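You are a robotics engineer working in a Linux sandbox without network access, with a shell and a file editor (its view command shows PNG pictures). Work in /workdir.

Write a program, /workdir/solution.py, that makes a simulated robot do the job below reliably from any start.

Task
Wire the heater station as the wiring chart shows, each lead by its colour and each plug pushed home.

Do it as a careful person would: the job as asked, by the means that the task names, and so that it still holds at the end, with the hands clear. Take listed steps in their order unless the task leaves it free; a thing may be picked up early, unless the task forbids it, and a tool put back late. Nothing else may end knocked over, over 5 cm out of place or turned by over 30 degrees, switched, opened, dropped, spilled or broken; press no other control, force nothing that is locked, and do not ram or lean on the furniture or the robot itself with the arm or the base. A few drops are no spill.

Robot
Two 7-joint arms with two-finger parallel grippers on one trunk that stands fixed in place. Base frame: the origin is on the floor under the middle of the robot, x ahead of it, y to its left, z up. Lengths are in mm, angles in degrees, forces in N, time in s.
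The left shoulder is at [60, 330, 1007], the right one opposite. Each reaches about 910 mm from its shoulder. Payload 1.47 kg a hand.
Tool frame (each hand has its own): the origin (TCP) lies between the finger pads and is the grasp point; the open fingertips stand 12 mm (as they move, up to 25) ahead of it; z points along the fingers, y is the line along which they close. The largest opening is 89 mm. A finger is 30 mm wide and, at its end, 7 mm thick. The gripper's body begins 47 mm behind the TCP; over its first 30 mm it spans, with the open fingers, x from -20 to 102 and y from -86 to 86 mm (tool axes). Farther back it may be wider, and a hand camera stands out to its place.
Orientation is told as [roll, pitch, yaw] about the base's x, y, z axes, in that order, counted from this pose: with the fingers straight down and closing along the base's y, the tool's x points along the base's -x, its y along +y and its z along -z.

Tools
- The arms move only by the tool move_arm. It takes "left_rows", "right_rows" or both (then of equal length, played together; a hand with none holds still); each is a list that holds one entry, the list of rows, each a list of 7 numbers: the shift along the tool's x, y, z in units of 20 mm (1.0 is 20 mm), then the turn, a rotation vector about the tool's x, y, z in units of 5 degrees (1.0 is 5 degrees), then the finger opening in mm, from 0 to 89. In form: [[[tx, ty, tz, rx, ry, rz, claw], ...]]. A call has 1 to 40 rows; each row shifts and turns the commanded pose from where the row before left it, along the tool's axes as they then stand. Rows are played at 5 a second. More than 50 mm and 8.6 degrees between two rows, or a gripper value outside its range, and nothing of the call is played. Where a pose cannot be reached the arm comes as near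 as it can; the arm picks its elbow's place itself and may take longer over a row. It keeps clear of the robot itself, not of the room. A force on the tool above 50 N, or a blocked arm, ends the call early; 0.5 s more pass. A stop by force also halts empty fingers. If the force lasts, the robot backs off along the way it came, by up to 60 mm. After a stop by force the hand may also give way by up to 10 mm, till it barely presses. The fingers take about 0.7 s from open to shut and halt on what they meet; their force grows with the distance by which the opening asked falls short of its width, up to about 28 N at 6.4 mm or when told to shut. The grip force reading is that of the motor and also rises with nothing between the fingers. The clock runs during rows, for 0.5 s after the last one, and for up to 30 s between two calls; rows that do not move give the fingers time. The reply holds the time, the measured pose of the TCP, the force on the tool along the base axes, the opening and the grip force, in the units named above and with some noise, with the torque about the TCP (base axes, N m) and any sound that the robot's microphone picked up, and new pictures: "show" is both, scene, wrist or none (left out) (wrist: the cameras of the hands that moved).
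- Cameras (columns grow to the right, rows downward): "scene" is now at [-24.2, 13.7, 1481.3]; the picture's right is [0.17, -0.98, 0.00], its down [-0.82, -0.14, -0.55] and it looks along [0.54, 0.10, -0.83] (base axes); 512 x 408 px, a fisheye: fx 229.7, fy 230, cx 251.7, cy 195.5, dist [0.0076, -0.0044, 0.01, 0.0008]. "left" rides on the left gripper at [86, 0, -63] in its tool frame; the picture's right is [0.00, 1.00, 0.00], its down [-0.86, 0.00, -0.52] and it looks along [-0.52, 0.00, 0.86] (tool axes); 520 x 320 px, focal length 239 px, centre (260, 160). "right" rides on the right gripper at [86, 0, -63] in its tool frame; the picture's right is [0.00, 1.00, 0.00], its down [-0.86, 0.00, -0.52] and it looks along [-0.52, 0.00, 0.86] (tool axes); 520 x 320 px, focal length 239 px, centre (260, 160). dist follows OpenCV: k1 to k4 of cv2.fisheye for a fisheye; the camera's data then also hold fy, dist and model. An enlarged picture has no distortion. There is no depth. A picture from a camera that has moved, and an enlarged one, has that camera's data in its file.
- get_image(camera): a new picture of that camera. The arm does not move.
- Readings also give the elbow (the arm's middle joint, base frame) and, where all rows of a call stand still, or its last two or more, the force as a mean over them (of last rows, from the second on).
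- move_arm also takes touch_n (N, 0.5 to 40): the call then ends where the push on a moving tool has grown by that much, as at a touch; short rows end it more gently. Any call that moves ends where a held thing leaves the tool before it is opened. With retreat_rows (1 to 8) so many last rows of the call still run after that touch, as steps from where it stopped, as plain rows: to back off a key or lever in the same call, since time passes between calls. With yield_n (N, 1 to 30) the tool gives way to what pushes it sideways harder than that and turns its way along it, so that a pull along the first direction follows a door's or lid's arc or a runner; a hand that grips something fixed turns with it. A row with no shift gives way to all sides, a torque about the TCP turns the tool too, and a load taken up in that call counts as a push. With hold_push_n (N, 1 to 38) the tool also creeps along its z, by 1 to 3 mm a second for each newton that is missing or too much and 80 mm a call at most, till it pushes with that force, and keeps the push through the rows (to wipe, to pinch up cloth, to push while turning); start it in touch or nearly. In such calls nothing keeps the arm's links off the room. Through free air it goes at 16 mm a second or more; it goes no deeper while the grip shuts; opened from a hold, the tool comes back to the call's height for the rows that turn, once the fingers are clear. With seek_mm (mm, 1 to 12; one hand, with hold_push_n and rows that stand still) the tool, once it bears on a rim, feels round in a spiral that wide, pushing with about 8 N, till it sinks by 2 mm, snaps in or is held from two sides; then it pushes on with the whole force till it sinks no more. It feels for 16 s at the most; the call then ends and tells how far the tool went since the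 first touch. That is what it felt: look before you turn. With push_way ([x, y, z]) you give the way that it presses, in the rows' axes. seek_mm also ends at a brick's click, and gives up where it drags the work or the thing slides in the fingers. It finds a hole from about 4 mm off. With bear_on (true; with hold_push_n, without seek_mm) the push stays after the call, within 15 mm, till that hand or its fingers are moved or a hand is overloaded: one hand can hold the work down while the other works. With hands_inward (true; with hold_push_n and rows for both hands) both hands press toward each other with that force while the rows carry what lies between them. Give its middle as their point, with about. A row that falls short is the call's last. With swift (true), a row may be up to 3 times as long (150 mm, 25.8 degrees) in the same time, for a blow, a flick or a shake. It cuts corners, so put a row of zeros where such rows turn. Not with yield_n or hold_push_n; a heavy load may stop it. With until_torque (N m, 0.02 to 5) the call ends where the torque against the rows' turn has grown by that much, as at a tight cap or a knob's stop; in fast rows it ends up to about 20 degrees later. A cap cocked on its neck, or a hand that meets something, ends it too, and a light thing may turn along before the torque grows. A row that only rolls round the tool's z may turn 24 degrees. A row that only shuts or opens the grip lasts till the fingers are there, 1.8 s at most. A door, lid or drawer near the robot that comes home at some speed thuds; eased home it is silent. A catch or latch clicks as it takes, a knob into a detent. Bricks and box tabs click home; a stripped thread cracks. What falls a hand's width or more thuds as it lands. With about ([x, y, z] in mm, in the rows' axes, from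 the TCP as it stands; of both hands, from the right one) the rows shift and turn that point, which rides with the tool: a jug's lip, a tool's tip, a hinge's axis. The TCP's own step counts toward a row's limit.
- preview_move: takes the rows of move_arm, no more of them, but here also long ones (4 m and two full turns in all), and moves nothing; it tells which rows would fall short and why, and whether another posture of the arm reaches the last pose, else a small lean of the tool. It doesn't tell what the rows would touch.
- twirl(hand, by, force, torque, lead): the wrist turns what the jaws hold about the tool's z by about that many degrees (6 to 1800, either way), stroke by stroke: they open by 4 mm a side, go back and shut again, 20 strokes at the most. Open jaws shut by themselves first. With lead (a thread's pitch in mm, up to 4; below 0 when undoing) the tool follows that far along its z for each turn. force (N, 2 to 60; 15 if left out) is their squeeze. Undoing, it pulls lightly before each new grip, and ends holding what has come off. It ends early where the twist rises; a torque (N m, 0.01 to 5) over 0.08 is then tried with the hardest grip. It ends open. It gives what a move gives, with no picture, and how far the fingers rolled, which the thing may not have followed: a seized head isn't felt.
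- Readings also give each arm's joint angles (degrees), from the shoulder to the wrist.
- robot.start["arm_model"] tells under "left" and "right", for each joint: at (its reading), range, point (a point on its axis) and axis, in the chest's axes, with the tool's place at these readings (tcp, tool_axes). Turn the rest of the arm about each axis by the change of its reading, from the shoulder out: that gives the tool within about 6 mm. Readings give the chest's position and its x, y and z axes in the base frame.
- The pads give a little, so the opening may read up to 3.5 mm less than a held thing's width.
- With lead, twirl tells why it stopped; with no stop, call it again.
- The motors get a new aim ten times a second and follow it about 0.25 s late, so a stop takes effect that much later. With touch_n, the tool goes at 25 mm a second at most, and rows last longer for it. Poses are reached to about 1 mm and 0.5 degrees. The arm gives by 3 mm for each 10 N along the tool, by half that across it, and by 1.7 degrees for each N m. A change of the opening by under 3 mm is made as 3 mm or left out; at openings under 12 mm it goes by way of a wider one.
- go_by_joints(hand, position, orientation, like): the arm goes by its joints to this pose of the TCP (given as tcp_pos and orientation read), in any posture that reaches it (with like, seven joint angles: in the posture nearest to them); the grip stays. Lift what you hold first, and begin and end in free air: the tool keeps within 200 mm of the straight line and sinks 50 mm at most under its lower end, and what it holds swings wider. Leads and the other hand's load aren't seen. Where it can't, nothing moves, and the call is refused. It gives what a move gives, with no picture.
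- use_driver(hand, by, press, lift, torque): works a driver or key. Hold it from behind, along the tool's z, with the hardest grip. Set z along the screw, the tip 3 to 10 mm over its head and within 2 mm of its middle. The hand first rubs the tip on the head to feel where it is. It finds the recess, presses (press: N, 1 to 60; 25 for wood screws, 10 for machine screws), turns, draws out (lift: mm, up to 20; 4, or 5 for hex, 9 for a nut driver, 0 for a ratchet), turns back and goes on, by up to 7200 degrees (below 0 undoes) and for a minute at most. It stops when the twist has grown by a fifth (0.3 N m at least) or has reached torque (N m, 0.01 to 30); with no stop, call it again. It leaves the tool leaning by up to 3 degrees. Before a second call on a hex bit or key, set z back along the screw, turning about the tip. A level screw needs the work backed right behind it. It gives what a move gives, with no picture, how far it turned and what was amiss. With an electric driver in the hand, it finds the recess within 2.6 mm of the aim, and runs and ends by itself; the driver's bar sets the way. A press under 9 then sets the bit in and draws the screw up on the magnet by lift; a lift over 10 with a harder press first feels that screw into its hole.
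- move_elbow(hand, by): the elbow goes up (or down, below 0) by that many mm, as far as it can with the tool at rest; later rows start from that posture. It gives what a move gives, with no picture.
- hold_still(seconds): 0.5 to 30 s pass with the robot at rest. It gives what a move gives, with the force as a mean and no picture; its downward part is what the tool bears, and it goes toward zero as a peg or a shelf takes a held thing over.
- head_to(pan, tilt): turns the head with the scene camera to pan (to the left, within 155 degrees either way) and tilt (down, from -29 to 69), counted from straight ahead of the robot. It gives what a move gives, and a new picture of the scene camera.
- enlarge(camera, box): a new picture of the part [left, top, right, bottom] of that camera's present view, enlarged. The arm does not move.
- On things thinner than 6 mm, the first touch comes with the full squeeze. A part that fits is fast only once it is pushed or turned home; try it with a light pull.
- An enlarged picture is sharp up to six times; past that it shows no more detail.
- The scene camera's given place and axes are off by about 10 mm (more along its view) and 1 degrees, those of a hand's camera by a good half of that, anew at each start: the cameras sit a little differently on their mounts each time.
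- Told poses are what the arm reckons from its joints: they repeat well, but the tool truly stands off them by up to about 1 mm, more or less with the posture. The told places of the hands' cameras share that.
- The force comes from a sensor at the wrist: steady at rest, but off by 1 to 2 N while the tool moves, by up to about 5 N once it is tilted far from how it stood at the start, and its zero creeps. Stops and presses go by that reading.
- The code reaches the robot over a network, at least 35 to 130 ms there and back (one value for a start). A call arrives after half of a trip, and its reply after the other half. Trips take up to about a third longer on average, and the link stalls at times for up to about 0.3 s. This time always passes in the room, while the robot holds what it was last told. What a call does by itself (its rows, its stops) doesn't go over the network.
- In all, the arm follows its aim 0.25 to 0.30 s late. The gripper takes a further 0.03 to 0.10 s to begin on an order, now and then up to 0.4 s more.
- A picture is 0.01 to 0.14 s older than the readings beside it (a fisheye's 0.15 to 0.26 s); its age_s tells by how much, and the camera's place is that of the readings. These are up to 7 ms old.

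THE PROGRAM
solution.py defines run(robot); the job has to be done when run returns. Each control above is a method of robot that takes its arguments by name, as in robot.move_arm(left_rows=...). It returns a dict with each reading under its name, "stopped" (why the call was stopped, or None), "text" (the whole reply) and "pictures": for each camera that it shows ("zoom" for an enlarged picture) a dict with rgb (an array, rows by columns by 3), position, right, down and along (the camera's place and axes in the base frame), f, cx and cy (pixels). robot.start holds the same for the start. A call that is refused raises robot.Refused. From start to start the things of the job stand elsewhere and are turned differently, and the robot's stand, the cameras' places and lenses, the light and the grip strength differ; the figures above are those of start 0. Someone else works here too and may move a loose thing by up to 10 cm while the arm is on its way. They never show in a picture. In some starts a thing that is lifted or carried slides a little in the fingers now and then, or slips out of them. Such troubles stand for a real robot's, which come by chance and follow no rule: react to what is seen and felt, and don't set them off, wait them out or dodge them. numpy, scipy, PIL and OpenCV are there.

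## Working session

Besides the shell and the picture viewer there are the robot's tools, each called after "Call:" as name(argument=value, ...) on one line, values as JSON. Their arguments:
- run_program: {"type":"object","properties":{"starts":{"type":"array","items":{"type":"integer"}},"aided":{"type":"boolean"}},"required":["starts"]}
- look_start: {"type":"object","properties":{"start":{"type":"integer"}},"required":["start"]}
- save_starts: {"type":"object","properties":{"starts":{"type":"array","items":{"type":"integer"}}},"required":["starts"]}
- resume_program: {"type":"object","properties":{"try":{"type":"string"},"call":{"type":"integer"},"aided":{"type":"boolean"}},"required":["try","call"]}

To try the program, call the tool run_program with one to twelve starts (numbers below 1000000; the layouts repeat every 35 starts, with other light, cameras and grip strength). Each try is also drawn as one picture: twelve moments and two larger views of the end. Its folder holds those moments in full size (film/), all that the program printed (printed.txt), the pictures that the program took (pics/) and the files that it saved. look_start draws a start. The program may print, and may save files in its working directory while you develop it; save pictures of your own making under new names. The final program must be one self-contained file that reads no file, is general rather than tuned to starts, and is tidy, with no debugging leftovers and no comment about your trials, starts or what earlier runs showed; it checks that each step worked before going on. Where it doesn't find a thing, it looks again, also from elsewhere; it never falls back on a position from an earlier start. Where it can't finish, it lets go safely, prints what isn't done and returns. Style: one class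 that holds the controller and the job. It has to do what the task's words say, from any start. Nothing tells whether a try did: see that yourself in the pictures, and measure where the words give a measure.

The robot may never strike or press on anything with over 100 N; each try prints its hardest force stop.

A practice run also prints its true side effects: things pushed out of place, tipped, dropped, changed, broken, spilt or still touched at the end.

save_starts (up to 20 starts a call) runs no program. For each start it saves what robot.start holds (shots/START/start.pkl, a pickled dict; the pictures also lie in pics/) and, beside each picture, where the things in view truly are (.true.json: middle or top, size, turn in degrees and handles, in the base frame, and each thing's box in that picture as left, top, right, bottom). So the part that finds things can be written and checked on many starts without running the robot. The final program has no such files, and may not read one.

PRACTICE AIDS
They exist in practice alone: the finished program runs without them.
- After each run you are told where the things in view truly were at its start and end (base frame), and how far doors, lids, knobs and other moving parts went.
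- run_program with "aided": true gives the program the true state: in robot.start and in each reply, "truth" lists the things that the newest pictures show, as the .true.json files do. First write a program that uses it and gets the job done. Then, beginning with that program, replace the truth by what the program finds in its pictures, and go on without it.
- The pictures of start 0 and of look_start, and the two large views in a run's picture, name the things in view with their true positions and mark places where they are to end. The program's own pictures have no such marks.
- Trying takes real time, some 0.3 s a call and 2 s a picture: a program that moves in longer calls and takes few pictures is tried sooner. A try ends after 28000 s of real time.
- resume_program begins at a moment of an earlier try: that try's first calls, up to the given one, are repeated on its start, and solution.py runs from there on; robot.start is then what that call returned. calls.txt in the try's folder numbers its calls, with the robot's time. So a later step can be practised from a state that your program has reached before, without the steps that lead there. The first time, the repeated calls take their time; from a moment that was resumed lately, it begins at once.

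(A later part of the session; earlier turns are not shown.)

Call:
run_program(starts=[0,9,15,30], aided=true)

```text
start 0: the program ran to its end; ended at 1261 s after 499 calls; force stops 0; side effects: none; picture: runs/014_start0/film.png
truly, at the start (base frame, mm): red lead middle [576.0, 127.0, 754.0]; red plug middle [577.0, 264.0, 757.0], turned 43.0 degrees; red plug middle [577.0, -10.0, 757.0], turned 135.0 degrees; white lead middle [533.0, 127.0, 754.0]; white plug middle [534.0, 264.0, 757.0], turned 43.0 degrees; white plug middle [534.0, -10.0, 757.0], turned 135.0 degrees; green lead middle [490.0, 127.0, 754.0]; green plug middle [491.0, 266.0, 757.0], turned 60.0 degrees; green plug middle [491.0, -12.0, 757.0], turned 118.0 degrees; yellow lead middle [567.0, -233.0, 754.0]; yellow plug middle [570.0, -96.0, 757.0], turned 24.0 degrees; yellow plug middle [570.0, -370.0, 757.0], turned 150.0 degrees; blue lead middle [509.0, -233.0, 754.0]; blue plug middle [512.0, -96.0, 757.0], turned 24.0 degrees; blue plug middle [512.0, -370.0, 757.0], turned 150.0 degrees; jar warmer middle [697.0, 222.0, 773.0], turned -90.0 degrees
truly, at the end (base frame, mm): red lead middle [679.0, 41.0, 879.0]; red plug middle [669.0, 4.0, 803.0], turned -158.0 degrees; red plug middle [670.0, 77.0, 803.0], turned 12.0 degrees; white lead middle [678.0, 166.0, 872.0]; white plug middle [651.0, 206.0, 803.0], turned -179.0 degrees; white plug middle [669.0, 116.0, 804.0], turned 20.0 degrees; green lead middle [724.0, -114.0, 844.0]; green plug middle [752.0, -190.0, 801.0], turned 152.0 degrees; green plug middle [669.0, -34.0, 801.0], turned 1.0 degrees; yellow lead middle [686.0, -134.0, 867.0]; yellow plug middle [666.0, -190.0, 803.0], turned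 159.0 degrees; yellow plug middle [669.0, -72.0, 803.0], turned -11.0 degrees; blue lead middle [669.0, -211.0, 860.0]; blue plug middle [669.0, -110.0, 803.0], turned -91.0 degrees; blue plug middle [669.0, -318.0, 803.0], turned 20.0 degrees; wand dock middle [697.0, -333.0, 808.0], turned -90.0 degrees
{('power supply', 1): 'red', ('controller', 0): 'red', ('power supply', 0): 'white', ('jar warmer', 0): 'white', ('controller', 1): 'green', ('heat probe', 0): 'green', ('coil stand', 0): 'yellow', ('controller', 2): 'yellow', ('wand dock', 0): 'blue', ('controller', 3): 'blue'}

start 9: the program ran to its end; ended at 1027 s after 407 calls; force stops 0; side effects: none; picture: runs/014_start9/film.png
truly, at the start (base frame, mm): red lead middle [577.0, 297.0, 754.0]; red plug middle [575.0, 434.0, 757.0], turned 44.0 degrees; red plug middle [582.0, 160.0, 757.0], turned 136.0 degrees; white lead middle [534.0, 296.0, 754.0]; white plug middle [532.0, 433.0, 757.0], turned 44.0 degrees; white plug middle [539.0, 159.0, 757.0], turned 136.0 degrees; green lead middle [491.0, 295.0, 754.0]; green plug middle [489.0, 434.0, 757.0], turned 61.0 degrees; green plug middle [496.0, 156.0, 757.0], turned 120.0 degrees; yellow lead middle [577.0, -63.0, 754.0]; yellow plug middle [577.0, 74.0, 757.0], turned 25.0 degrees; yellow plug middle [583.0, -200.0, 757.0], turned 151.0 degrees; blue lead middle [519.0, -64.0, 754.0]; blue plug middle [519.0, 72.0, 757.0], turned 25.0 degrees; blue plug middle [525.0, -201.0, 757.0], turned 151.0 degrees; coil stand middle [667.0, -46.0, 796.0], turned -89.0 degrees
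truly, at the end (base frame, mm): red lead middle [679.0, 213.0, 880.0]; red plug middle [673.0, 176.0, 803.0], turned -157.0 degrees; red plug middle [672.0, 249.0, 804.0], turned 22.0 degrees; white lead middle [677.0, 339.0, 878.0]; white plug middle [671.0, 289.0, 804.0], turned 22.0 degrees; green lead middle [729.0, 65.0, 856.0]; green plug middle [761.0, -15.0, 801.0], turned 153.0 degrees; green plug middle [674.0, 138.0, 801.0], turned 13.0 degrees; yellow lead middle [680.0, 42.0, 869.0]; yellow plug middle [674.0, -17.0, 804.0], turned 159.0 degrees; yellow plug middle [675.0, 100.0, 803.0], turned -1.0 degrees; blue lead middle [676.0, -41.0, 860.0]; blue plug middle [675.0, 62.0, 803.0], turned 179.0 degrees; blue plug middle [681.0, -145.0, 803.0], turned 31.0 degrees; jar warmer middle [696.0, 395.0, 773.0], turned -89.0 degrees
{('power supply', 1): 'red', ('controller', 0): 'red', ('power supply', 0): 'white', ('jar warmer', 0): 'white', ('controller', 1): 'green', ('heat probe', 0): 'green', ('coil stand', 0): 'yellow', ('controller', 2): 'yellow', ('wand dock', 0): 'blue', ('controller', 3): 'blue'}

start 15: the program ran to its end; ended at 1759 s after 658 calls; force stops 0; side effects: none; picture: runs/014_start15/film.png
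truly, at the start (base frame, mm): red lead middle [483.0, 71.0, 754.0]; red plug middle [485.0, 208.0, 757.0], turned 42.0 degrees; red plug middle [484.0, -66.0, 757.0], turned 135.0 degrees; white lead middle [440.0, 71.0, 754.0]; white plug middle [442.0, 208.0, 757.0], turned 42.0 degrees; white plug middle [441.0, -66.0, 757.0], turned 135.0 degrees; green lead middle [397.0, 71.0, 754.0]; green plug middle [399.0, 210.0, 757.0], turned 60.0 degrees; green plug middle [398.0, -68.0, 757.0], turned 118.0 degrees; yellow lead middle [474.0, -289.0, 754.0]; yellow plug middle [477.0, -152.0, 757.0], turned 24.0 degrees; yellow plug middle [477.0, -426.0, 757.0], turned 150.0 degrees; blue lead middle [416.0, -289.0, 754.0]; blue plug middle [419.0, -152.0, 757.0], turned 24.0 degrees; blue plug middle [419.0, -426.0, 757.0], turned 150.0 degrees; coil stand middle [564.0, -274.0, 796.0], turned -90.0 degrees
truly, at the end (base frame, mm): red lead middle [570.0, 106.0, 826.0]; red plug middle [505.0, 191.0, 764.0], turned 161.0 degrees; red plug middle [576.0, 21.0, 804.0], turned 20.0 degrees; white lead middle [548.0, -18.0, 824.0]; white plug middle [576.0, 61.0, 804.0], turned 162.0 degrees; white plug middle [460.0, -76.0, 762.0], turned 10.0 degrees; green lead middle [397.0, 71.0, 754.0]; green plug middle [399.0, 210.0, 757.0], turned 95.0 degrees; green plug middle [398.0, -68.0, 757.0], turned 91.0 degrees; yellow lead middle [474.0, -289.0, 754.0]; yellow plug middle [477.0, -152.0, 757.0], turned 153.0 degrees; yellow plug middle [477.0, -426.0, 757.0], turned -2.0 degrees; blue lead middle [416.0, -289.0, 754.0]; blue plug middle [419.0, -152.0, 757.0], turned 154.0 degrees; blue plug middle [419.0, -426.0, 757.0], turned 5.0 degrees; power supply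 middle [605.0, 41.0, 771.0], turned -90.0 degrees
{('power supply', 1): 'red', ('power supply', 0): 'white'}

start 30: the program ran to its end; ended at 1386 s after 531 calls; force stops 0; side effects: none; picture: runs/014_start30/film.png
truly, at the start (base frame, mm): red lead middle [627.0, 247.0, 754.0]; red plug middle [631.0, 384.0, 757.0], turned 42.0 degrees; red plug middle [626.0, 110.0, 757.0], turned 134.0 degrees; white lead middle [584.0, 248.0, 754.0]; white plug middle [588.0, 385.0, 757.0], turned 42.0 degrees; white plug middle [583.0, 111.0, 757.0], turned 134.0 degrees; green lead middle [541.0, 249.0, 754.0]; green plug middle [545.0, 388.0, 757.0], turned 59.0 degrees; green plug middle [540.0, 110.0, 757.0], turned 117.0 degrees; yellow lead middle [612.0, -113.0, 754.0]; yellow plug middle [617.0, 24.0, 757.0], turned 23.0 degrees; yellow plug middle [612.0, -249.0, 757.0], turned 149.0 degrees; blue lead middle [554.0, -112.0, 754.0]; blue plug middle [559.0, 25.0, 757.0], turned 23.0 degrees; blue plug middle [554.0, -248.0, 757.0], turned 149.0 degrees; power supply middle [748.0, 215.0, 771.0], turned -91.0 degrees
truly, at the end (base frame, mm): red lead middle [725.0, 159.0, 880.0]; red plug middle [714.0, 126.0, 803.0], turned -160.0 degrees; red plug middle [720.0, 195.0, 803.0], turned 22.0 degrees; white lead middle [730.0, 275.0, 877.0]; white plug middle [722.0, 326.0, 803.0], turned 159.0 degrees; white plug middle [721.0, 235.0, 803.0], turned 0.0 degrees; green lead middle [640.0, 123.0, 803.0]; green plug middle [615.0, 97.0, 764.0], turned 19.0 degrees; green plug middle [712.0, 88.0, 802.0], turned 3.0 degrees; yellow lead middle [713.0, -8.0, 867.0]; yellow plug middle [711.0, -71.0, 803.0], turned 158.0 degrees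; yellow plug middle [710.0, 50.0, 803.0], turned 5.0 degrees; blue lead middle [706.0, -94.0, 859.0]; blue plug middle [706.0, 12.0, 803.0], turned 178.0 degrees; blue plug middle [712.0, -200.0, 804.0], turned 32.0 degrees; heat probe middle [622.0, 278.0, 800.0], turned -48.0 degrees
{('power supply', 1): 'red', ('controller', 0): 'red', ('jar warmer', 0): 'white', ('power supply', 0): 'white', ('controller', 1): 'green', ('coil stand', 0): 'yellow', ('controller', 2): 'yellow', ('wand dock', 0): 'blue', ('controller', 3): 'blue'}
```

```bash
cd /workdir; grep -v "pre-grasp\|closer\|heard: snap$\|fast True\|socket True\|taken p" runs/014_start30/log.txt | cut -c1-230 | head -90
```

```text
[c22 v12 t58 r81] survey True 791.0 {'left': array([-6.9, -0.1, -4.9, -0.2,  0.3,  0.4]), 'right': array([-3.7, -1.4,  0.8,  0.6,  0.1,  0.5])} {'left': array([100.,  99., 101.], dtype=float32), 'right': array([ 91., 101., 107.], 
[c22 v12 t58 r81] === approach red [('power supply', 1), ('controller', 0)] None [608.  158.8 766. ]
[c31 v16 t76 r106] found ['0.84', '0.86'] ['c[630.2 382.7 756.4] yaw 88 pitch 0.8 roll -3 ERR [-0.8 -0.3 -0.6] tilt 89/90', 'c[624.9 111.7 757.7] yaw -89 pitch 1.5 roll 7 ERR [-1.1  0.7  0.7] tilt 88/90'] {'r': 1314, 'w': 1445, 'g
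[c40 v19 t95 r129] take {'cost': 0.98, 'hand': 'left', 'lean': 18.0, 'roll': 0.81, 'socket': ('power supply', 1), 'heading': 20.0} c[625.  111.1 757. ] yaw -91 pitch -0.3 roll -1
[c50 v22 t116 r192]   held 2.69 p[-17.1  -0.8  29. ] lean 17.9 skew 0.0 roll 0 gap 13.3  ERR [-0.4  0.8 -0.7] tilt 0/1
[c53 v22 t127 r232]   seek pan, tilt: [-1.8, 48.1] heard: snap stopped in row 5 (left hand): it sank and bears again, or is held from two sides; the commanded pose is now the measured one
[c55 v22 t129 r240]   PUSH True h 0.2 heard: snap F [-1.5, -0.2, 0.4]  TRUTH [([650.0, 367.0, 763.0], 59), ([719.0, 195.0, 803.0], 3)]
[c58 v22 t140 r255] === approach red [('controller', 0)] ('power supply', 1) [666.4 314.3 766. ]
[c67 v26 t160 r284] found ['0.87', '0.82'] ['c[650.2 366.4 763.6] yaw 145 pitch 29.4 roll -18 ERR [-1.5 -0.1  0.1] tilt 61/59'] {'r': 1767, 'w': 1867, 'g': 1462, 'y': 516, 'b': 544}
[c77 v29 t186 r313] take {'cost': 0.29, 'hand': 'left', 'lean': 18.0, 'roll': 10.01, 'socket': ('controller', 0), 'heading': 20.0} c[650.1 366.3 763.5] yaw 144 pitch 32.3 roll -10
[c87 v32 t212 r379]   held 2.45 p[-18.3  -0.8  23.1] lean 12.9 skew 0.0 roll 0 gap 13.0  ERR [-0.9 -0.1 -0.3] tilt 5/6
[c90 v32 t221 r412]   seek pan, tilt: [-1.8, 48.1] heard: snap stopped in row 5 (left hand): it sank and bears again, or is held from two sides; the commanded pose is now the measured one
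[c92 v32 t224 r422]   PUSH True h 0.1 heard: snap F [-0.7, -0.6, 1.7]  TRUTH [([718.0, 122.0, 803.0], 2), ([719.0, 195.0, 804.0], 2)]
[c95 v32 t236 r436] === approach white [('power supply', 0), ('jar warmer', 0)] None [622.4 179.3 766. ]
[c104 v36 t255 r469] found ['0.72', '0.72'] ['c[581.3 112.3 758.8] yaw -91 pitch 0.5 roll -9 ERR [-1.7  0.2  1.7] tilt 90/90', 'c[586.7 384.1 760.7] yaw 90 pitch 26.3 roll 8 ERR [-1.3  0.   3.2] tilt 64/90'] {'r': 80, 'w': 1536, '
[c113 v39 t284 r509] take {'cost': 1.14, 'hand': 'left', 'lean': 18.0, 'roll': 0.15, 'socket': ('jar warmer', 0), 'heading': -20.0} c[587.  383.7 757.1] yaw 89 pitch 1.2 roll -0
[c123 v42 t305 r576]   held 2.43 p[-18.2   0.3  27.8] lean 15.4 skew 0.0 roll 0 gap 13.3  ERR [-1.   0.  -1.3] tilt 2/2
[c129 v42 t319 r626]   PUSH True h -1.2 heard: snap F [-13.6, -0.8, 28.9]  TRUTH [([723.0, 325.0, 803.0], 1), ([623.0, 154.0, 763.0], 66)]
[c131 v42 t322 r637]     move stop heldwhite {'step': 10, 'touch_n': 6} left 69.6 F [-0.1, -2.3, 0.0] stopped in row 2 (left hand): the force on the tool changed by as much as was asked; the c
[c132 v42 t329 r645] === approach white [('power supply', 0)] ('jar warmer', 0) [652.4 215.  766. ]
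[c141 v46 t348 r676] found ['0.74'] ['c[621.2 155.  764.7] yaw -153 pitch 21.8 roll -14 ERR [-1.7  0.6  1.4] tilt 68/65'] {'r': 80, 'w': 1088, 'g': 1249, 'y': 495, 'b': 966}
[c151 v49 t377 r714] take {'cost': 0.23, 'hand': 'left', 'lean': 18.0, 'roll': 6.56, 'socket': ('power supply', 0), 'heading': 0.0} c[622.  154.6 763.6] yaw -150 pitch 24.7 roll 8
[c161 v52 t397 r784]   held 2.58 p[-18.8   0.   23.3] lean 15.6 skew 0.0 roll 0 gap 13.3  ERR [-0.2  0.3 -1.2] tilt 3/3
[c167 v52 t411 r835]   PUSH True h -1.3 heard: snap F [-11.6, -1.0, 29.5]  TRUTH [([722.0, 325.0, 803.0], 0), ([721.0, 235.0, 803.0], 1)]
[c169 v52 t414 r846]     move stop heldwhite {'step': 10, 'touch_n': 6} left 72.0 F [-1.6, -1.0, 2.0] stopped in row 1 (left hand): the force on the tool changed by as much as was asked; the c
[c170 v52 t421 r854] === approach green [('controller', 1), ('heat probe', 0)] None [581.4 212.  766. ]
[c179 v56 t440 r884] found ['0.82', '0.84', '0.83'] ['c[543.8 384.1 756.7] yaw 90 pitch -3.6 roll -15 ERR [-1.2 -0.9 -0.1] tilt 86/90', 'c[538.9 113.  757.1] yaw -91 pitch -1.9 roll -1 ERR [-1.2 -0.1  0.2] tilt 88/90'] {'r': 80, '
[c188 v59 t468 r920] take {'cost': 2.76, 'hand': 'left', 'lean': 18.0, 'roll': -89.2, 'socket': ('controller', 1), 'heading': 0.0} c[539.2 112.7 756.8] yaw -91 pitch 0.3 roll -1
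[c198 v62 t489 r992]   held 2.57 p[-17.1  -0.1  28.4] lean 16.9 skew 0.0 roll 0 gap 13.3  ERR [-0.5 -0.3 -0.6] tilt 1/1
[c204 v62 t503 r1045]   PUSH True h -0.1 heard: snap F [-13.4, 5.0, 25.3]  TRUTH [([623.0, 260.0, 764.0], 61), ([718.0, 84.0, 801.0], 0)]
[c206 v62 t506 r1054]     move stop heldgreen {'step': 10, 'touch_n': 6} left 69.2 F [-0.3, -1.2, 0.1] stopped in row 2 (left hand): the force on the tool changed by as much as was asked; the c
[c207 v62 t513 r1063] === approach green [('heat probe', 0)] ('controller', 1) [654.1 198.  766. ]
[c216 v66 t533 r1094] found ['0.89', '0.74', '0.64'] ['c[623.3 258.  764.6] yaw 131 pitch 36.4 roll 44 ERR [-1.3 -0.1 -1.2] tilt 54/61'] {'r': 80, 'w': 80, 'g': 1778, 'y': 503, 'b': 902}
[c226 v69 t560 r1127] take {'cost': 2.75, 'hand': 'left', 'lean': 30.0, 'roll': -78.38, 'socket': ('heat probe', 0), 'heading': -30.0} c[623.9 258.5 764.4] yaw 135 pitch 31.0 roll 33
[c236 v72 t589 r1232]   held 2.17 p[-13.3   0.7  32.7] lean 24.3 skew 0.0 roll 0 gap 13.7  ERR [-1.6 -0.  -1.7] tilt 6/3
[c239 v72 t599 r1270]   seek  1.0]] head pan, tilt: [-1.8, 48.1] stopped in row 5 (left hand): it sank and bears again, or is held from two sides; the commanded pose is now the measured one
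[c243 v72 t608 r1307]   fast False F [0.5, -1.0, -5.6]
[c243 v72 t608 r1307]   PUSH False h 4.2 heard: snap F [0.5, -1.0, -5.6]  TRUTH [([803.0, -75.0, 807.0], 2), ([718.0, 84.0, 801.0], 0)]
[c246 v72 t629 r1404]     move stop heldgreen {'touch_n': 7} left 86.1 F [0.1, 0.7, -4.3] stopped in row 28 (left hand): the force on the tool changed by as much as was asked; the 
[c249 v72 t637 r1418] === approach green [('heat probe', 0)] ('controller', 1) [654.1 198.  766. ]
[c260 v76 t666 r1455] found ['0.81', '0.81'] ['c[610.4 299.3 807. ] yaw 94 pitch 82.8 roll 37 ERR [-0.7 -0.4 -0.1] tilt 7/7'] {'r': 80, 'w': 80, 'g': 1439, 'y': 510, 'b': 1217}
[c270 v79 t694 r1491] take {'cost': 1.13, 'hand': 'left', 'lean': 30.0, 'roll': -94.12, 'socket': ('heat probe', 0), 'heading': -30.0} c[610.  299.3 806.4] yaw 111 pitch 83.0 roll -41
       275 heard: pop
[c286 v85 t736 r1635]   socket False [0. 0. 0.]
[c289 v85 t760 r1721]     move stop sockgreen {'touch_n': 7} left 7.5 F [1.3, -2.3, 0.3] stopped in row 36 (left hand): the force on the tool changed by as much as was asked; the 
[c302 v91 t790 r1773] inspect 5 {('heat probe', 0): array([-189.6,  377.1,    0. ])}
[c302 v91 t790 r1773] === approach green [('heat probe', 0)] ('controller', 1) [654.1 198.  766. ]
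[c311 v95 t822 r1800] found ['0.84', '0.85'] ['c[615.5 275.7 812.9] yaw -160 pitch 57.3 roll 28 ERR [-1.   0.1 -0.7] tilt 33/34'] {'r': 80, 'w': 80, 'g': 1304, 'y': 498, 'b': 1548}
[c321 v98 t850 r1825] take {'cost': 4.64, 'hand': 'left', 'lean': 36.0, 'roll': -47.62, 'socket': ('heat probe', 0), 'heading': -20.0} c[615.7 275.5 813. ] yaw -161 pitch 56.2 roll 18
[c327 v99 t861 r1846]     move stop pregreen {'step': 15, 'turn_step': 4, 'touch_n': 7} left 25.9 F [1.2, -1.2, -0.6] stopped in row 10 (left hand): the held thing left the tool; the commanded pose is now the
[c330 v99 t870 r1854] === approach green [('heat probe', 0)] ('controller', 1) [654.1 198.  766. ]
[c339 v103 t887 r1877] found ['0.80', '0.66', '0.41'] ['c[610.4 116.8 757.6] yaw -45 pitch -0.5 roll 4 ERR [-1.5  0.7  0.7] tilt 89/90'] {'r': 80, 'w': 80, 'g': 1331, 'y': 523, 'b': 1853}
[c349 v106 t918 r1908] take {'cost': 2.77, 'hand': 'left', 'lean': 36.0, 'roll': -4.9, 'socket': ('heat probe', 0), 'heading': -20.0} c[610.9 116.3 756.9] yaw -43 pitch 0.4 roll 5
[c353 v107 t928 r1939]   taken None gap 3.6
[c356 v107 t939 r1957] === approach green [('heat probe', 0)] ('controller', 1) [654.1 198.  766. ]
[c365 v111 t958 r1979] found ['0.80', '0.74', '0.39'] ['c[615.5 102.9 763.8] yaw -53 pitch -24.5 roll 39 ERR [-0.8 -0.3 -0.9] tilt 65/115'] {'r': 80, 'w': 80, 'g': 2003, 'y': 529, 'b': 2196}
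[c371 v114 t976 r2005] === approach yellow [('controller', 2), ('coil stand', 0)] None [655.1  18.  766. ]
[c379 v118 t988 r2031] found ['0.87', '0.78'] ['c[616.2  22.1 758.4] yaw 89 pitch -4.5 roll -5 ERR [-1.8 -0.9  1.4] tilt 85/90', 'c[ 611.5 -249.3  757.4] yaw -90 pitch -0.5 roll -0 ERR [-1.5 -1.4  0.4] tilt 89/90'] {'r': 80, 'w': 
[c389 v121 t1014 r2069] take {'cost': 0.75, 'hand': 'right', 'lean': 18.0, 'roll': 0.34, 'socket': ('coil stand', 0), 'heading': -20.0} c[616.5  23.  756.8] yaw 89 pitch -0.5 roll -0
[c399 v124 t1035 r2141]   held 2.76 p[-17.7   0.5  28.9] lean 17.9 skew 0.0 roll 0 gap 13.3  ERR [-0.8  0.3 -1.9] tilt 0/0
[c405 v124 t1050 r2183]   PUSH True h -0.9 heard: snap F [-13.8, -4.3, 29.8]  TRUTH [([711.0, -71.0, 803.0], 0), ([625.0, -256.0, 762.0], 63)]
[c407 v124 t1053 r2191]     move stop heldyellow {'step': 10, 'touch_n': 6} left 69.6 F [0.4, -0.5, 0.0] stopped in row 2 (right hand): the force on the tool changed by as much as was asked; the 
[c408 v124 t1060 r2198] === approach yellow [('controller', 2)] ('coil stand', 0) [ 650.  -187.1  766. ]
[c417 v128 t1080 r2225] found ['0.90'] ['c[ 625.1 -255.3  762.9] yaw -141 pitch 26.1 roll -0 ERR [-0.6  0.1  0.4] tilt 64/63'] {'r': 80, 'w': 80, 'g': 2013, 'y': 1525, 'b': 1846}
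[c427 v131 t1109 r2255] take {'cost': 0.25, 'hand': 'right', 'lean': 18.0, 'roll': -2.41, 'socket': ('controller', 2), 'heading': 10.0} c[ 624.7 -255.2  762.8] yaw -141 pitch 27.4 roll 2
[c437 v134 t1135 r2348]   held 2.75 p[-18.6   0.1  22.2] lean 17.1 skew 0.0 roll 0 gap 13.3  ERR [-0.9 -0.5 -1.3] tilt 1/1
[c440 v134 t1156 r2426]   seek -8.2, 1.6, -3.3] chest position: [-0.2, -0.1, 1007.0] chest axes: [[1.0, 0.0, 0.0004], [0.0, 1.0, 0.0001], [-0.0004, -0.0001, 1.0]] head pan, tilt: [-1.8, 48.1]
[c443 v134 t1162 r2449]   PUSH True h -0.1 heard: snap F [-5.3, -5.5, 8.9]  TRUTH [([711.0, -71.0, 803.0], 0), ([710.0, 50.0, 803.0], 0)]
[c446 v134 t1174 r2461] === approach blue [('controller', 3), ('wand dock', 0)] None [596.1 -51.  766. ]
[c455 v138 t1187 r2487] found ['0.88', '0.85', '0.88'] ['c[ 554.  -247.8  757.5] yaw -90 pitch -1.1 roll 4 ERR [-1.  -0.9  0.6] tilt 89/90', 'c[558.7  23.6 757.5] yaw 89 pitch -4.0 roll -2 ERR [-1.3 -0.4  0.6] tilt 86/90'] {'r': 8
[c464 v141 t1223 r2532] take {'cost': 1.46, 'hand': 'right', 'lean': 18.0, 'roll': 0.72, 'socket': ('wand dock', 0), 'heading': 30.0} c[ 553.6 -247.7  757.3] yaw -91 pitch -0.5 roll -1
[c474 v144 t1244 r2606]   held 2.58 p[-17.2   0.1  28.2] lean 16.8 skew 0.0 roll 0 gap 13.3  ERR [-1.  -0.9 -0.8] tilt 2/1
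[c477 v144 t1252 r2638]   seek an, tilt: [-1.8, 48.1] heard: snap stopped in row 5 (right hand): it sank and bears again, or is held from two sides; the commanded pose is now the measured one
[c479 v144 t1254 r2644]   PUSH True h 1.1 heard: snap F [-3.8, -0.6, 1.3]  TRUTH [([598.0, -22.0, 762.0], 66), ([712.0, -200.0, 804.0], 5)]
[c482 v144 t1266 r2656] === approach blue [('controller', 3)] ('wand dock', 0) [641.1 -90.8 766. ]
[c491 v148 t1280 r2681] found ['0.88', '0.36', '0.64'] ['c[597.5 -22.6 762.5] yaw 143 pitch 27.2 roll -15 ERR [-1.2  0.  -0. ] tilt 63/66'] {'r': 80, 'w': 80, 'g': 1651, 'y': 80, 'b': 1629}
[c501 v151 t1307 r2712] take {'cost': 0.72, 'hand': 'right', 'lean': 18.0, 'roll': -86.65, 'socket': ('controller', 3), 'heading': 0.0} c[597.6 -22.5 762.5] yaw 145 pitch 25.2 roll -3
[c511 v154 t1326 r2780]   held 2.64 p[-19.4   0.4  22.1] lean 13.8 skew 0.0 roll 0 gap 13.3  ERR [-0.4 -0.6 -1.3] tilt 4/4
[c514 v154 t1336 r2824]   seek an, tilt: [-1.8, 48.1] heard: snap stopped in row 5 (right hand): it sank and bears again, or is held from two sides; the commanded pose is now the measured one
[c516 v154 t1338 r2833]   PUSH True h -0.2 heard: snap F [-0.5, -0.5, -1.7]  TRUTH [([706.0, 12.0, 803.0], 2), ([712.0, -200.0, 804.0], 2)]
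[c529 v160 t1366 r2890] inspect 9 {}
```

View /workdir/runs/014_start30/film.png

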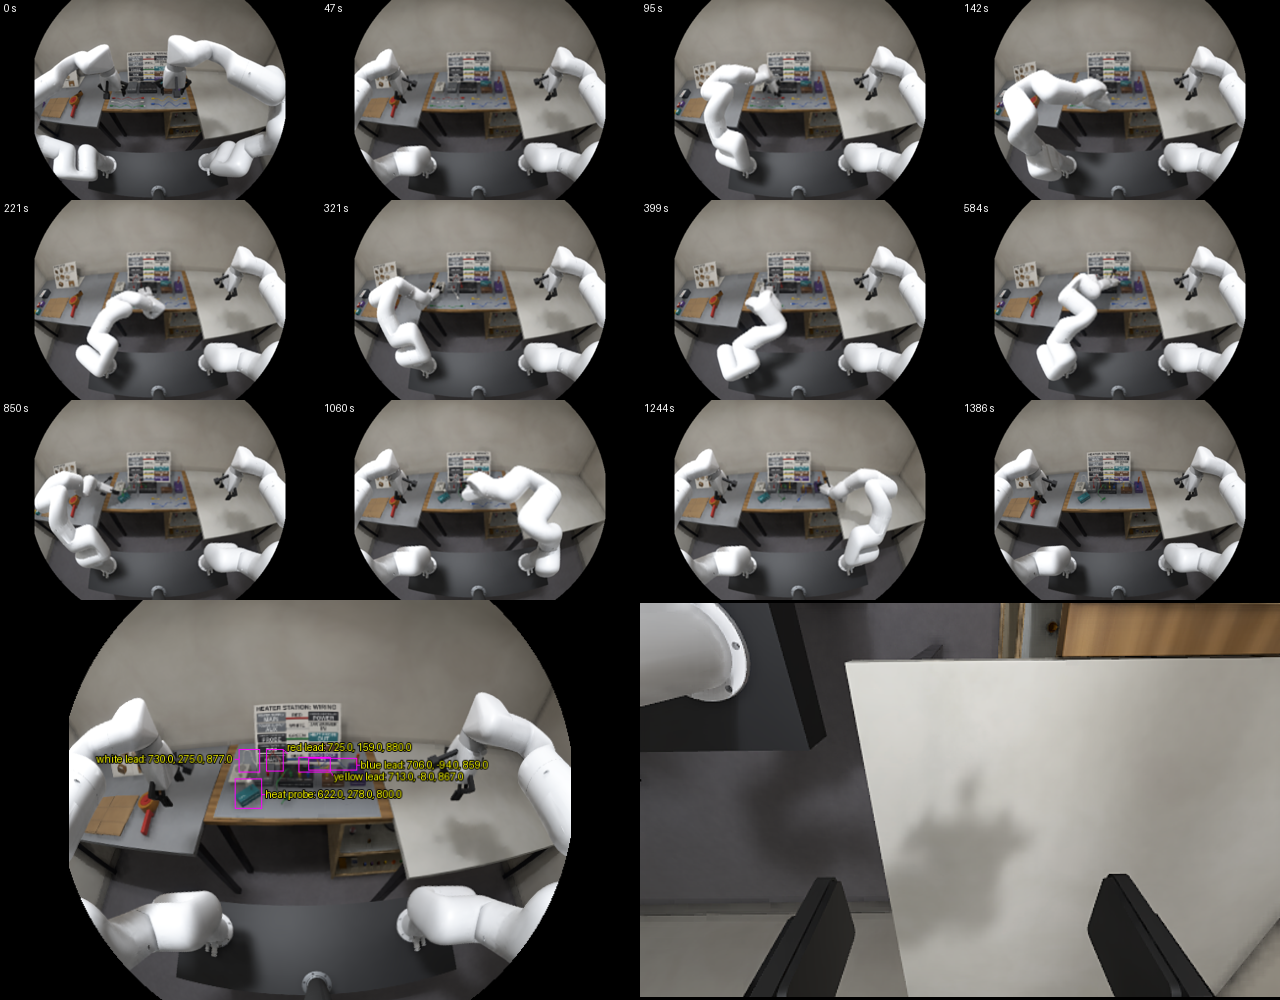

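```bash
cd /workdir && for s in 0 9; do echo "## $s"; grep -v "pre-grasp\|closer\|fast True\|socket True\|taken p\|found\|=== app\|survey" runs/014_start$s/log.txt | sed -e 's/stopped in row/@/; s/the force on the tool changed.*//; s/pan, tilt: [^]]*]//' -e "s/'//g" | cut -c1-170; done
```

```text
## 0
[c40 v19 t93 r134] take {cost: 1.21, hand: left, lean: 18.0, roll: -88.99, socket: (power supply, 1), heading: 10.0} c[576.8  -9.6 756.7] yaw -90 pitch -0.1 roll -1
[c50 v22 t115 r199]   held 2.75 p[-17.3   0.1  29.4] lean 17.5 skew 0.0 roll 0 gap 13.2  ERR [ 0.1 -0.2 -2. ] tilt 0/1
       54 heard: snap
[c56 v22 t128 r248]   PUSH True h -2.9 heard: snap F [-14.4, 6.8, 29.4]  TRUTH [([596.0, 250.0, 763.0], 60), ([669.0, 77.0, 803.0], 0)]
[c58 v22 t132 r259]     move stop heldred {step: 10, touch_n: 6} left 69.8 F [0.4, 0.6, 0.2] @ 2 (left hand): 
[c78 v29 t185 r320] take {cost: 0.21, hand: left, lean: 18.0, roll: 2.03, socket: (controller, 0), heading: 20.0} c[596.3 248.8 763.1] yaw 144 pitch 32.1 roll -10
       low elbow 87 move_arm left [67.9, 33.0, 996.1] [98.3, 89.5, -74.6, 103.3, 16.3, 14.1, 80.7]
[c88 v32 t210 r392]   held 2.66 p[-19.2   0.4  22.6] lean 16.1 skew 0.0 roll 0 gap 12.8  ERR [ 0.4 -0.3 -0.8] tilt 2/2
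       low elbow 89 move_arm left [66.0, 34.2, 980.1] [98.6, 92.6, -75.1, 103.0, 16.9, 14.1, 83.1]
       low elbow 90 move_arm left [67.0, 33.9, 974.9] [98.5, 93.6, -74.7, 102.5, 17.1, 14.2, 83.9]
       low elbow 91 move_arm left [65.9, 34.8, 968.9] [98.6, 94.8, -75.0, 102.1, 17.4, 14.5, 85.0]
       low elbow 92 move_arm left [66.1, 36.0, 959.0] [98.7, 96.9, -75.3, 101.3, 17.7, 15.1, 86.5]
       92 heard: snap
       low elbow 93 move_arm left [67.0, 36.0, 960.0] [98.6, 96.7, -75.3, 101.3, 17.6, 15.1, 86.3]
       low elbow 94 move_arm left [67.2, 36.1, 959.0] [98.7, 96.7, -75.3, 101.3, 17.6, 15.1, 86.4]
[c94 v32 t224 r443]   PUSH True h -1.4 heard: snap F [-7.8, 3.5, 26.7]  TRUTH [([669.0, 4.0, 803.0], 1), ([669.0, 77.0, 803.0], 0)]
       low elbow 95 move_arm left [65.9, 36.0, 958.9] [98.8, 96.9, -75.4, 101.4, 17.6, 15.2, 86.4]
       low elbow 96 move_arm left [65.1, 37.0, 956.9] [99.1, 97.2, -75.3, 101.5, 17.7, 15.3, 86.7]
[c96 v32 t228 r451]     move stop heldred {step: 10, touch_n: 6} left 69.1 F [-0.2, 0.0, -0.7] @ 2 (left hand): 
[c115 v38 t288 r540] take {cost: 1.18, hand: left, lean: 18.0, roll: -0.27, socket: (jar warmer, 0), heading: -30.0} c[533.6 262.5 757.1] yaw 90 pitch 0.6 roll 0
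[c125 v41 t308 r611]   held 2.66 p[-17.1   0.7  27.8] lean 17.0 skew 0.0 roll 0 gap 12.8  ERR [-1.   0.2  0.8] tilt 1/2
[c128 v41 t329 r700]   seek [-3.2, 2.4, -3.6] chest position: [-0.4, 0.2, 1007.1] chest axes: [[1.0, 0.0, 0.0003], [0.0, 1.0, -0.0002], [-0.0003, 0.0002, 1.0]] head 
[c130 v41 t336 r731]   PUSH False h -2.3  F [-6.3, 8.5, 32.0]  TRUTH [([669.0, 206.0, 807.0], 14), ([570.0, 35.0, 761.0], 75)]
[c132 v41 t339 r746]     move stop heldwhite {step: 3, touch_n: 7} left 21.5 F [4.8, 2.5, -1.0] SHORT clock: 338.9
left_tcp_pos: [651.0, 213.6, 812.6]
left_orientation: [-0.6, 73.5, 146.
[c155 v48 t402 r869] take {cost: 2.25, hand: left, lean: 18.0, roll: -7.74, socket: (power supply, 0), heading: 20.0} c[556.5  -3.2 756.9] yaw -72 pitch -0.8 roll 8
[c165 v51 t424 r946]   held 2.49 p[-17.2   0.1  28.8] lean 14.8 skew 0.0 roll 0 gap 13.2  ERR [-0.4 -0.  -1. ] tilt 3/3
       168 heard: snap
[c168 v51 t435 r989]   seek  heard: snap @ 5 (left hand): it sank and bears again, or is held from two sides; the commanded pose is now the measured one
[c170 v51 t437 r997]   PUSH True h 0.5 heard: snap F [-2.5, 0.5, -0.7]  TRUTH [([555.0, 256.0, 765.0], 54), ([668.0, 117.0, 804.0], 3)]
[c191 v58 t489 r1065] take {cost: 0.18, hand: left, lean: 18.0, roll: -92.95, socket: (jar warmer, 0), heading: 0.0} c[555.2 255.3 765. ] yaw -166 pitch 37.2 roll 18
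[c207 v64 t519 r1169]   socket False [0. 0. 0.]
[c223 v70 t560 r1263] inspect 3 {(jar warmer, 0): array([-18.7,  -1. ,   0. ])}
[c241 v77 t614 r1330] take {cost: 0.42, hand: left, lean: 24.0, roll: -89.46, socket: (jar warmer, 0), heading: 0.0} c[556.5 253.3 764.5] yaw -170 pitch 36.4 roll 14
[c251 v80 t634 r1395]   held 2.79 p[-18.    0.4  25.6] lean 22.4 skew 0.0 roll 0 gap 13.2  ERR [-0.5 -0.6 -0.7] tilt 1/1
       254 heard: snap
[c254 v80 t643 r1428]   seek  heard: snap @ 5 (left hand): it sank and bears again, or is held from two sides; the commanded pose is now the measured one
[c256 v80 t645 r1435]   PUSH True h -0.5 heard: snap F [-1.0, 1.2, -2.8]  TRUTH [([650.0, 206.0, 803.0], 1), ([669.0, 117.0, 804.0], 2)]
[c278 v87 t695 r1505] take {cost: 3.11, hand: right, lean: 18.0, roll: 1.01, socket: (controller, 1), heading: 0.0} c[490.5  -9.5 756.8] yaw -90 pitch -0.3 roll -1
[c288 v90 t716 r1573]   held 2.56 p[-16.8   0.1  28.9] lean 17.4 skew 0.0 roll 0 gap 13.2  ERR [-0.3  0.4 -1. ] tilt 1/1
       292 heard: snap
[c294 v90 t730 r1624]   PUSH True h -1.3 heard: snap F [-11.4, -4.8, 25.3]  TRUTH [([572.0, 141.0, 764.0], 61), ([670.0, -34.0, 801.0], 1)]
[c296 v90 t734 r1634]     move stop heldgreen {step: 10, touch_n: 6} left 69.3 F [0.4, -0.1, 0.0] @ 2 (right hand): 
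[c317 v97 t789 r1709] take {cost: 3.04, hand: right, lean: 30.0, roll: -72.41, socket: (heat probe, 0), heading: -30.0} c[573.8 138.5 764. ] yaw 137 pitch 30.9 roll 35
[c327 v100 t820 r1793]   held 2.25 p[-14.8   0.6  30.9] lean 27.0 skew 0.0 roll 0 gap 12.8  ERR [-0.4  0.1 -1.1] tilt 3/3
       330 heard: snap
[c330 v100 t829 r1821]   seek an, tilt: [10.0, 56.4] heard: snap @ 5 (right hand): it sank and bears again, or is held from two sides; the commanded pose is now the measu
[c332 v100 t831 r1826]   PUSH True h -1.2 heard: snap F [-0.4, 0.4, -2.6]  TRUTH [([752.0, -190.0, 801.0], 1), ([669.0, -34.0, 801.0], 0)]
[c355 v107 t881 r1888] take {cost: 0.33, hand: right, lean: 18.0, roll: -0.39, socket: (coil stand, 0), heading: -20.0} c[569.4 -97.2 757.2] yaw 89 pitch 0.1 roll 0
[c365 v110 t903 r1944]   held 2.79 p[-17.2   0.2  28.9] lean 17.3 skew 0.0 roll 0 gap 13.2  ERR [-0.7  0.1 -0. ] tilt 1/1
       368 heard: snap
[c368 v110 t910 r1969]   seek an, tilt: [10.0, 56.4] heard: snap @ 5 (right hand): it sank and bears again, or is held from two sides; the commanded pose is now the measu
[c370 v110 t913 r1975]   PUSH True h 1.0 heard: snap F [-0.3, 0.1, -2.9]  TRUTH [([665.0, -190.0, 803.0], 2), ([582.0, -376.0, 762.0], 63)]
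[c392 v117 t974 r2070] take {cost: 0.22, hand: right, lean: 18.0, roll: -2.69, socket: (controller, 2), heading: -10.0} c[ 582.4 -376.1  762.2] yaw -140 pitch 27.5 roll 3
[c402 v120 t1002 r2167]   held 2.72 p[-18.8   0.1  22.2] lean 15.4 skew 0.0 roll 0 gap 12.8  ERR [-0.2 -0.1 -1.5] tilt 2/2
       406 heard: snap
[c408 v120 t1016 r2220]   PUSH True h -2.8 heard: snap F [-9.2, -3.6, 28.2]  TRUTH [([665.0, -190.0, 803.0], 1), ([670.0, -72.0, 803.0], 1)]
[c410 v120 t1020 r2234]     move stop heldyellow {step: 10, touch_n: 6} left 69.7 F [0.9, 0.2, -0.6] @ 2 (right hand): 
[c432 v127 t1087 r2317] take {cost: 1.46, hand: right, lean: 18.0, roll: 1.21, socket: (wand dock, 0), heading: 20.0} c[ 512.  -369.2  757. ] yaw -90 pitch -0.4 roll -1
[c442 v130 t1107 r2376]   held 2.65 p[-17.7  -0.3  28.6] lean 17.3 skew 0.0 roll 0 gap 13.2  ERR [-0.8  0.  -1.8] tilt 1/1
       445 heard: snap
[c447 v130 t1118 r2410]   PUSH True h -0.3 heard: snap F [3.1, 0.6, 1.8]  TRUTH [([545.0, -149.0, 762.0], 63), ([669.0, -318.0, 803.0], 1)]
[c469 v137 t1178 r2492] take {cost: 0.6, hand: right, lean: 18.0, roll: 0.25, socket: (controller, 3), heading: 0.0} c[ 545.4 -149.6  762.2] yaw 134 pitch 28.1 roll -0
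[c479 v140 t1198 r2561]   held 2.79 p[-19.1   0.1  22. ] lean 16.0 skew 0.0 roll 0 gap 13.2  ERR [-0.3 -0.4 -0.8] tilt 2/2
       482 heard: snap
[c482 v140 t1208 r2610]   seek an, tilt: [10.0, 56.4] heard: snap @ 5 (right hand): it sank and bears again, or is held from two sides; the commanded pose is now the meas
[c484 v140 t1210 r2617]   PUSH True h -1.0 heard: snap F [0.4, 0.0, -2.4]  TRUTH [([669.0, -110.0, 803.0], 0), ([669.0, -318.0, 803.0], 1)]
[c497 v146 t1241 r2679] inspect 10 {}
## 9
[c40 v19 t107 r141] take {cost: 1.0, hand: left, lean: 18.0, roll: -0.49, socket: (power supply, 1), heading: 20.0} c[580.4 160.8 757.3] yaw -88 pitch -0.1 roll 0
[c50 v22 t128 r202]   held 2.69 p[-17.2   0.9  29.3] lean 17.1 skew 0.0 roll 0 gap 13.2  ERR [ 0.3 -0.4 -1.5] tilt 1/1
       53 heard: snap
[c53 v22 t136 r233]   seek  heard: snap @ 5 (left hand): it sank and bears again, or is held from two sides; the commanded pose is now the measured one
[c55 v22 t138 r239]   PUSH True h -0.4 heard: snap F [-1.0, 0.0, 1.8]  TRUTH [([595.0, 418.0, 763.0], 60), ([671.0, 249.0, 804.0], 3)]
[c77 v29 t195 r312] take {cost: 0.25, hand: left, lean: 18.0, roll: 8.95, socket: (controller, 0), heading: 20.0} c[593.9 417.5 763.7] yaw 146 pitch 31.8 roll -9
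[c87 v32 t222 r385]   held 2.62 p[-18.4   0.4  22.1] lean 14.5 skew 0.0 roll 0 gap 12.7  ERR [-0.4 -0.9 -1.2] tilt 4/4
       90 heard: snap
[c90 v32 t230 r417]   seek  heard: snap @ 5 (left hand): it sank and bears again, or is held from two sides; the commanded pose is now the measured one
[c92 v32 t232 r425]   PUSH True h 0.2 heard: snap F [-0.8, 0.0, 1.9]  TRUTH [([673.0, 176.0, 803.0], 2), ([671.0, 249.0, 804.0], 2)]
[c113 v39 t289 r509] take {cost: 0.75, hand: left, lean: 18.0, roll: 0.47, socket: (power supply, 0), heading: 20.0} c[537.4 159.8 757.8] yaw -88 pitch 0.6 roll -0
[c123 v42 t311 r585]   held 2.56 p[-17.    0.7  28.6] lean 16.3 skew 0.0 roll 0 gap 13.2  ERR [ 0.1 -1.  -1.2] tilt 2/2
       126 heard: snap
[c126 v42 t320 r620]   seek  heard: snap @ 5 (left hand): it sank and bears again, or is held from two sides; the commanded pose is now the measured one
[c128 v42 t322 r626]   PUSH True h 0.2 heard: snap F [-0.6, 0.0, 2.9]  TRUTH [([551.0, 435.0, 762.0], 65), ([670.0, 289.0, 804.0], 3)]
[c150 v49 t381 r707] take {cost: 0.04, hand: left, lean: 24.0, roll: -3.7, socket: (jar warmer, 0), heading: 0.0} c[550.1 434.3 763.7] yaw 162 pitch 27.5 roll -4
[c160 v52 t401 r776]   held 2.71 p[-17.3   0.8  26.3] lean 22.9 skew 0.0 roll 0 gap 13.2  ERR [-1.2 -1.  -0.6] tilt 1/1
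       163 heard: snap
[c163 v52 t410 r810]   seek  heard: snap @ 5 (left hand): it sank and bears again, or is held from two sides; the commanded pose is now the measured one
[c165 v52 t412 r817]   PUSH True h 0.0 heard: snap F [-1.3, -0.7, 1.8]  TRUTH [([668.0, 379.0, 803.0], 2), ([670.0, 289.0, 804.0], 2)]
[c188 v59 t477 r904] take {cost: 2.59, hand: left, lean: 18.0, roll: -0.93, socket: (controller, 1), heading: 10.0} c[494.8 158.8 756.8] yaw -88 pitch 0.5 roll 1
[c198 v62 t498 r974]   held 2.41 p[-16.9   0.7  28.8] lean 16.0 skew 0.0 roll 0 gap 13.2  ERR [-0.1 -1.5 -1.6] tilt 2/2
       202 heard: snap
[c204 v62 t512 r1028]   PUSH True h -1.2 heard: snap F [-13.9, 5.6, 32.5]  TRUTH [([572.0, 309.0, 764.0], 60), ([674.0, 138.0, 801.0], 0)]
[c206 v62 t515 r1036]     move stop heldgreen {step: 10, touch_n: 6} left 70.1 F [0.6, 0.1, 1.9] @ 2 (left hand): 
[c226 v69 t569 r1108] take {cost: 2.27, hand: left, lean: 30.0, roll: -96.62, socket: (heat probe, 0), heading: -30.0} c[573.3 307.8 764.9] yaw 146 pitch 31.1 roll -31
[c236 v72 t597 r1202]   held 2.36 p[-14.5   1.6  31. ] lean 27.0 skew 0.0 roll 0 gap 12.7  ERR [-1.5 -1.2 -0.7] tilt 3/3
       240 heard: snap
[c242 v72 t611 r1249]   PUSH True h -1.1 heard: snap F [-9.1, 4.8, 23.3]  TRUTH [([761.0, -16.0, 801.0], 0), ([674.0, 138.0, 801.0], 0)]
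[c244 v72 t615 r1258]     move stop heldgreen {step: 10, touch_n: 6} left 68.9 F [0.5, 0.0, 0.3] @ 2 (left hand): 
[c263 v79 t663 r1333] take {cost: 0.56, hand: left, lean: 18.0, roll: 1.68, socket: (coil stand, 0), heading: -20.0} c[575.6  72.7 757.3] yaw 92 pitch -0.2 roll -2
[c273 v82 t684 r1410]   held 2.68 p[-17.4   1.3  28.1] lean 17.0 skew 0.0 roll 0 gap 13.2  ERR [-1.  -0.5 -0.4] tilt 1/1
       276 heard: snap
[c276 v82 t693 r1446]   seek  heard: snap @ 5 (left hand): it sank and bears again, or is held from two sides; the commanded pose is now the measured one
[c278 v82 t695 r1453]   PUSH True h 1.2 heard: snap F [0.0, 0.1, -0.9]  TRUTH [([673.0, -17.0, 804.0], 3), ([596.0, -205.0, 762.0], 63)]
[c300 v89 t759 r1539] take {cost: 0.2, hand: right, lean: 18.0, roll: -2.77, socket: (controller, 2), heading: 0.0} c[ 595.7 -204.3  762.8] yaw -139 pitch 27.2 roll 3
[c310 v92 t786 r1632]   held 2.65 p[-19.4  -0.7  22.8] lean 17.6 skew 0.0 roll 0 gap 13.2  ERR [-1.   0.1 -3.4] tilt 0/0
       314 heard: snap
[c316 v92 t800 r1686]   PUSH True h -2.5 heard: snap F [-7.7, -6.2, 24.7]  TRUTH [([674.0, -17.0, 804.0], 2), ([674.0, 100.0, 803.0], 1)]
[c318 v92 t803 r1695]     move stop heldyellow {step: 10, touch_n: 6} left 69.4 F [-0.1, 0.6, 0.4] @ 2 (right hand): 
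[c337 v99 t858 r1760] take {cost: 1.52, hand: right, lean: 18.0, roll: 0.56, socket: (wand dock, 0), heading: 30.0} c[ 523.6 -200.2  758. ] yaw -89 pitch 0.0 roll -1
[c347 v102 t878 r1807]   held 2.44 p[-17.6  -0.6  27.6] lean 16.7 skew 0.0 roll 0 gap 13.2  ERR [-2.1 -0.2 -0.7] tilt 2/2
       351 heard: snap
[c353 v102 t892 r1843]   PUSH True h -0.6 heard: snap F [-15.4, -4.1, 31.4]  TRUTH [([560.0, 28.0, 763.0], 64), ([682.0, -145.0, 803.0], 0)]
[c355 v102 t895 r1854]     move stop heldblue {step: 10, touch_n: 6} left 69.8 F [0.3, 0.7, 0.6] @ 2 (right hand): 
[c376 v109 t944 r1907] take {cost: 0.46, hand: left, lean: 18.0, roll: 7.7, socket: (controller, 3), heading: 0.0} c[559.5  28.1 763.7] yaw 147 pitch 25.8 roll -8
[c386 v112 t962 r1963]   held 2.59 p[-17.7   0.7  22.8] lean 16.2 skew 0.0 roll 0 gap 13.2  ERR [-0.9 -0.9 -0.4] tilt 2/2
       low elbow 389 move_arm left [100.1, 35.9, 980.1] [91.6, 91.4, -67.8, 120.4, 17.0, -30.4, 77.2]
       389 heard: snap
[c389 v112 t971 r1999]   seek  heard: snap @ 5 (left hand): it sank and bears again, or is held from two sides; the commanded pose is now the measured one
       low elbow 390 move_arm left [101.1, 36.0, 982.2] [91.6, 91.0, -67.7, 120.5, 16.7, -30.4, 77.1]
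       low elbow 391 move_arm left [100.0, 36.1, 980.9] [91.6, 91.2, -67.7, 120.5, 16.9, -30.4, 77.1]
[c391 v112 t973 r2009]   PUSH True h 0.2 heard: snap F [-0.7, -0.4, -1.3]  TRUTH [([675.0, 62.0, 803.0], 2), ([681.0, -145.0, 803.0], 0)]
       low elbow 392 move_arm left [100.9, 36.1, 980.1] [91.6, 91.3, -67.7, 120.4, 17.0, -30.4, 77.1]
[c405 v118 t1006 r2076] inspect 10 {}
```

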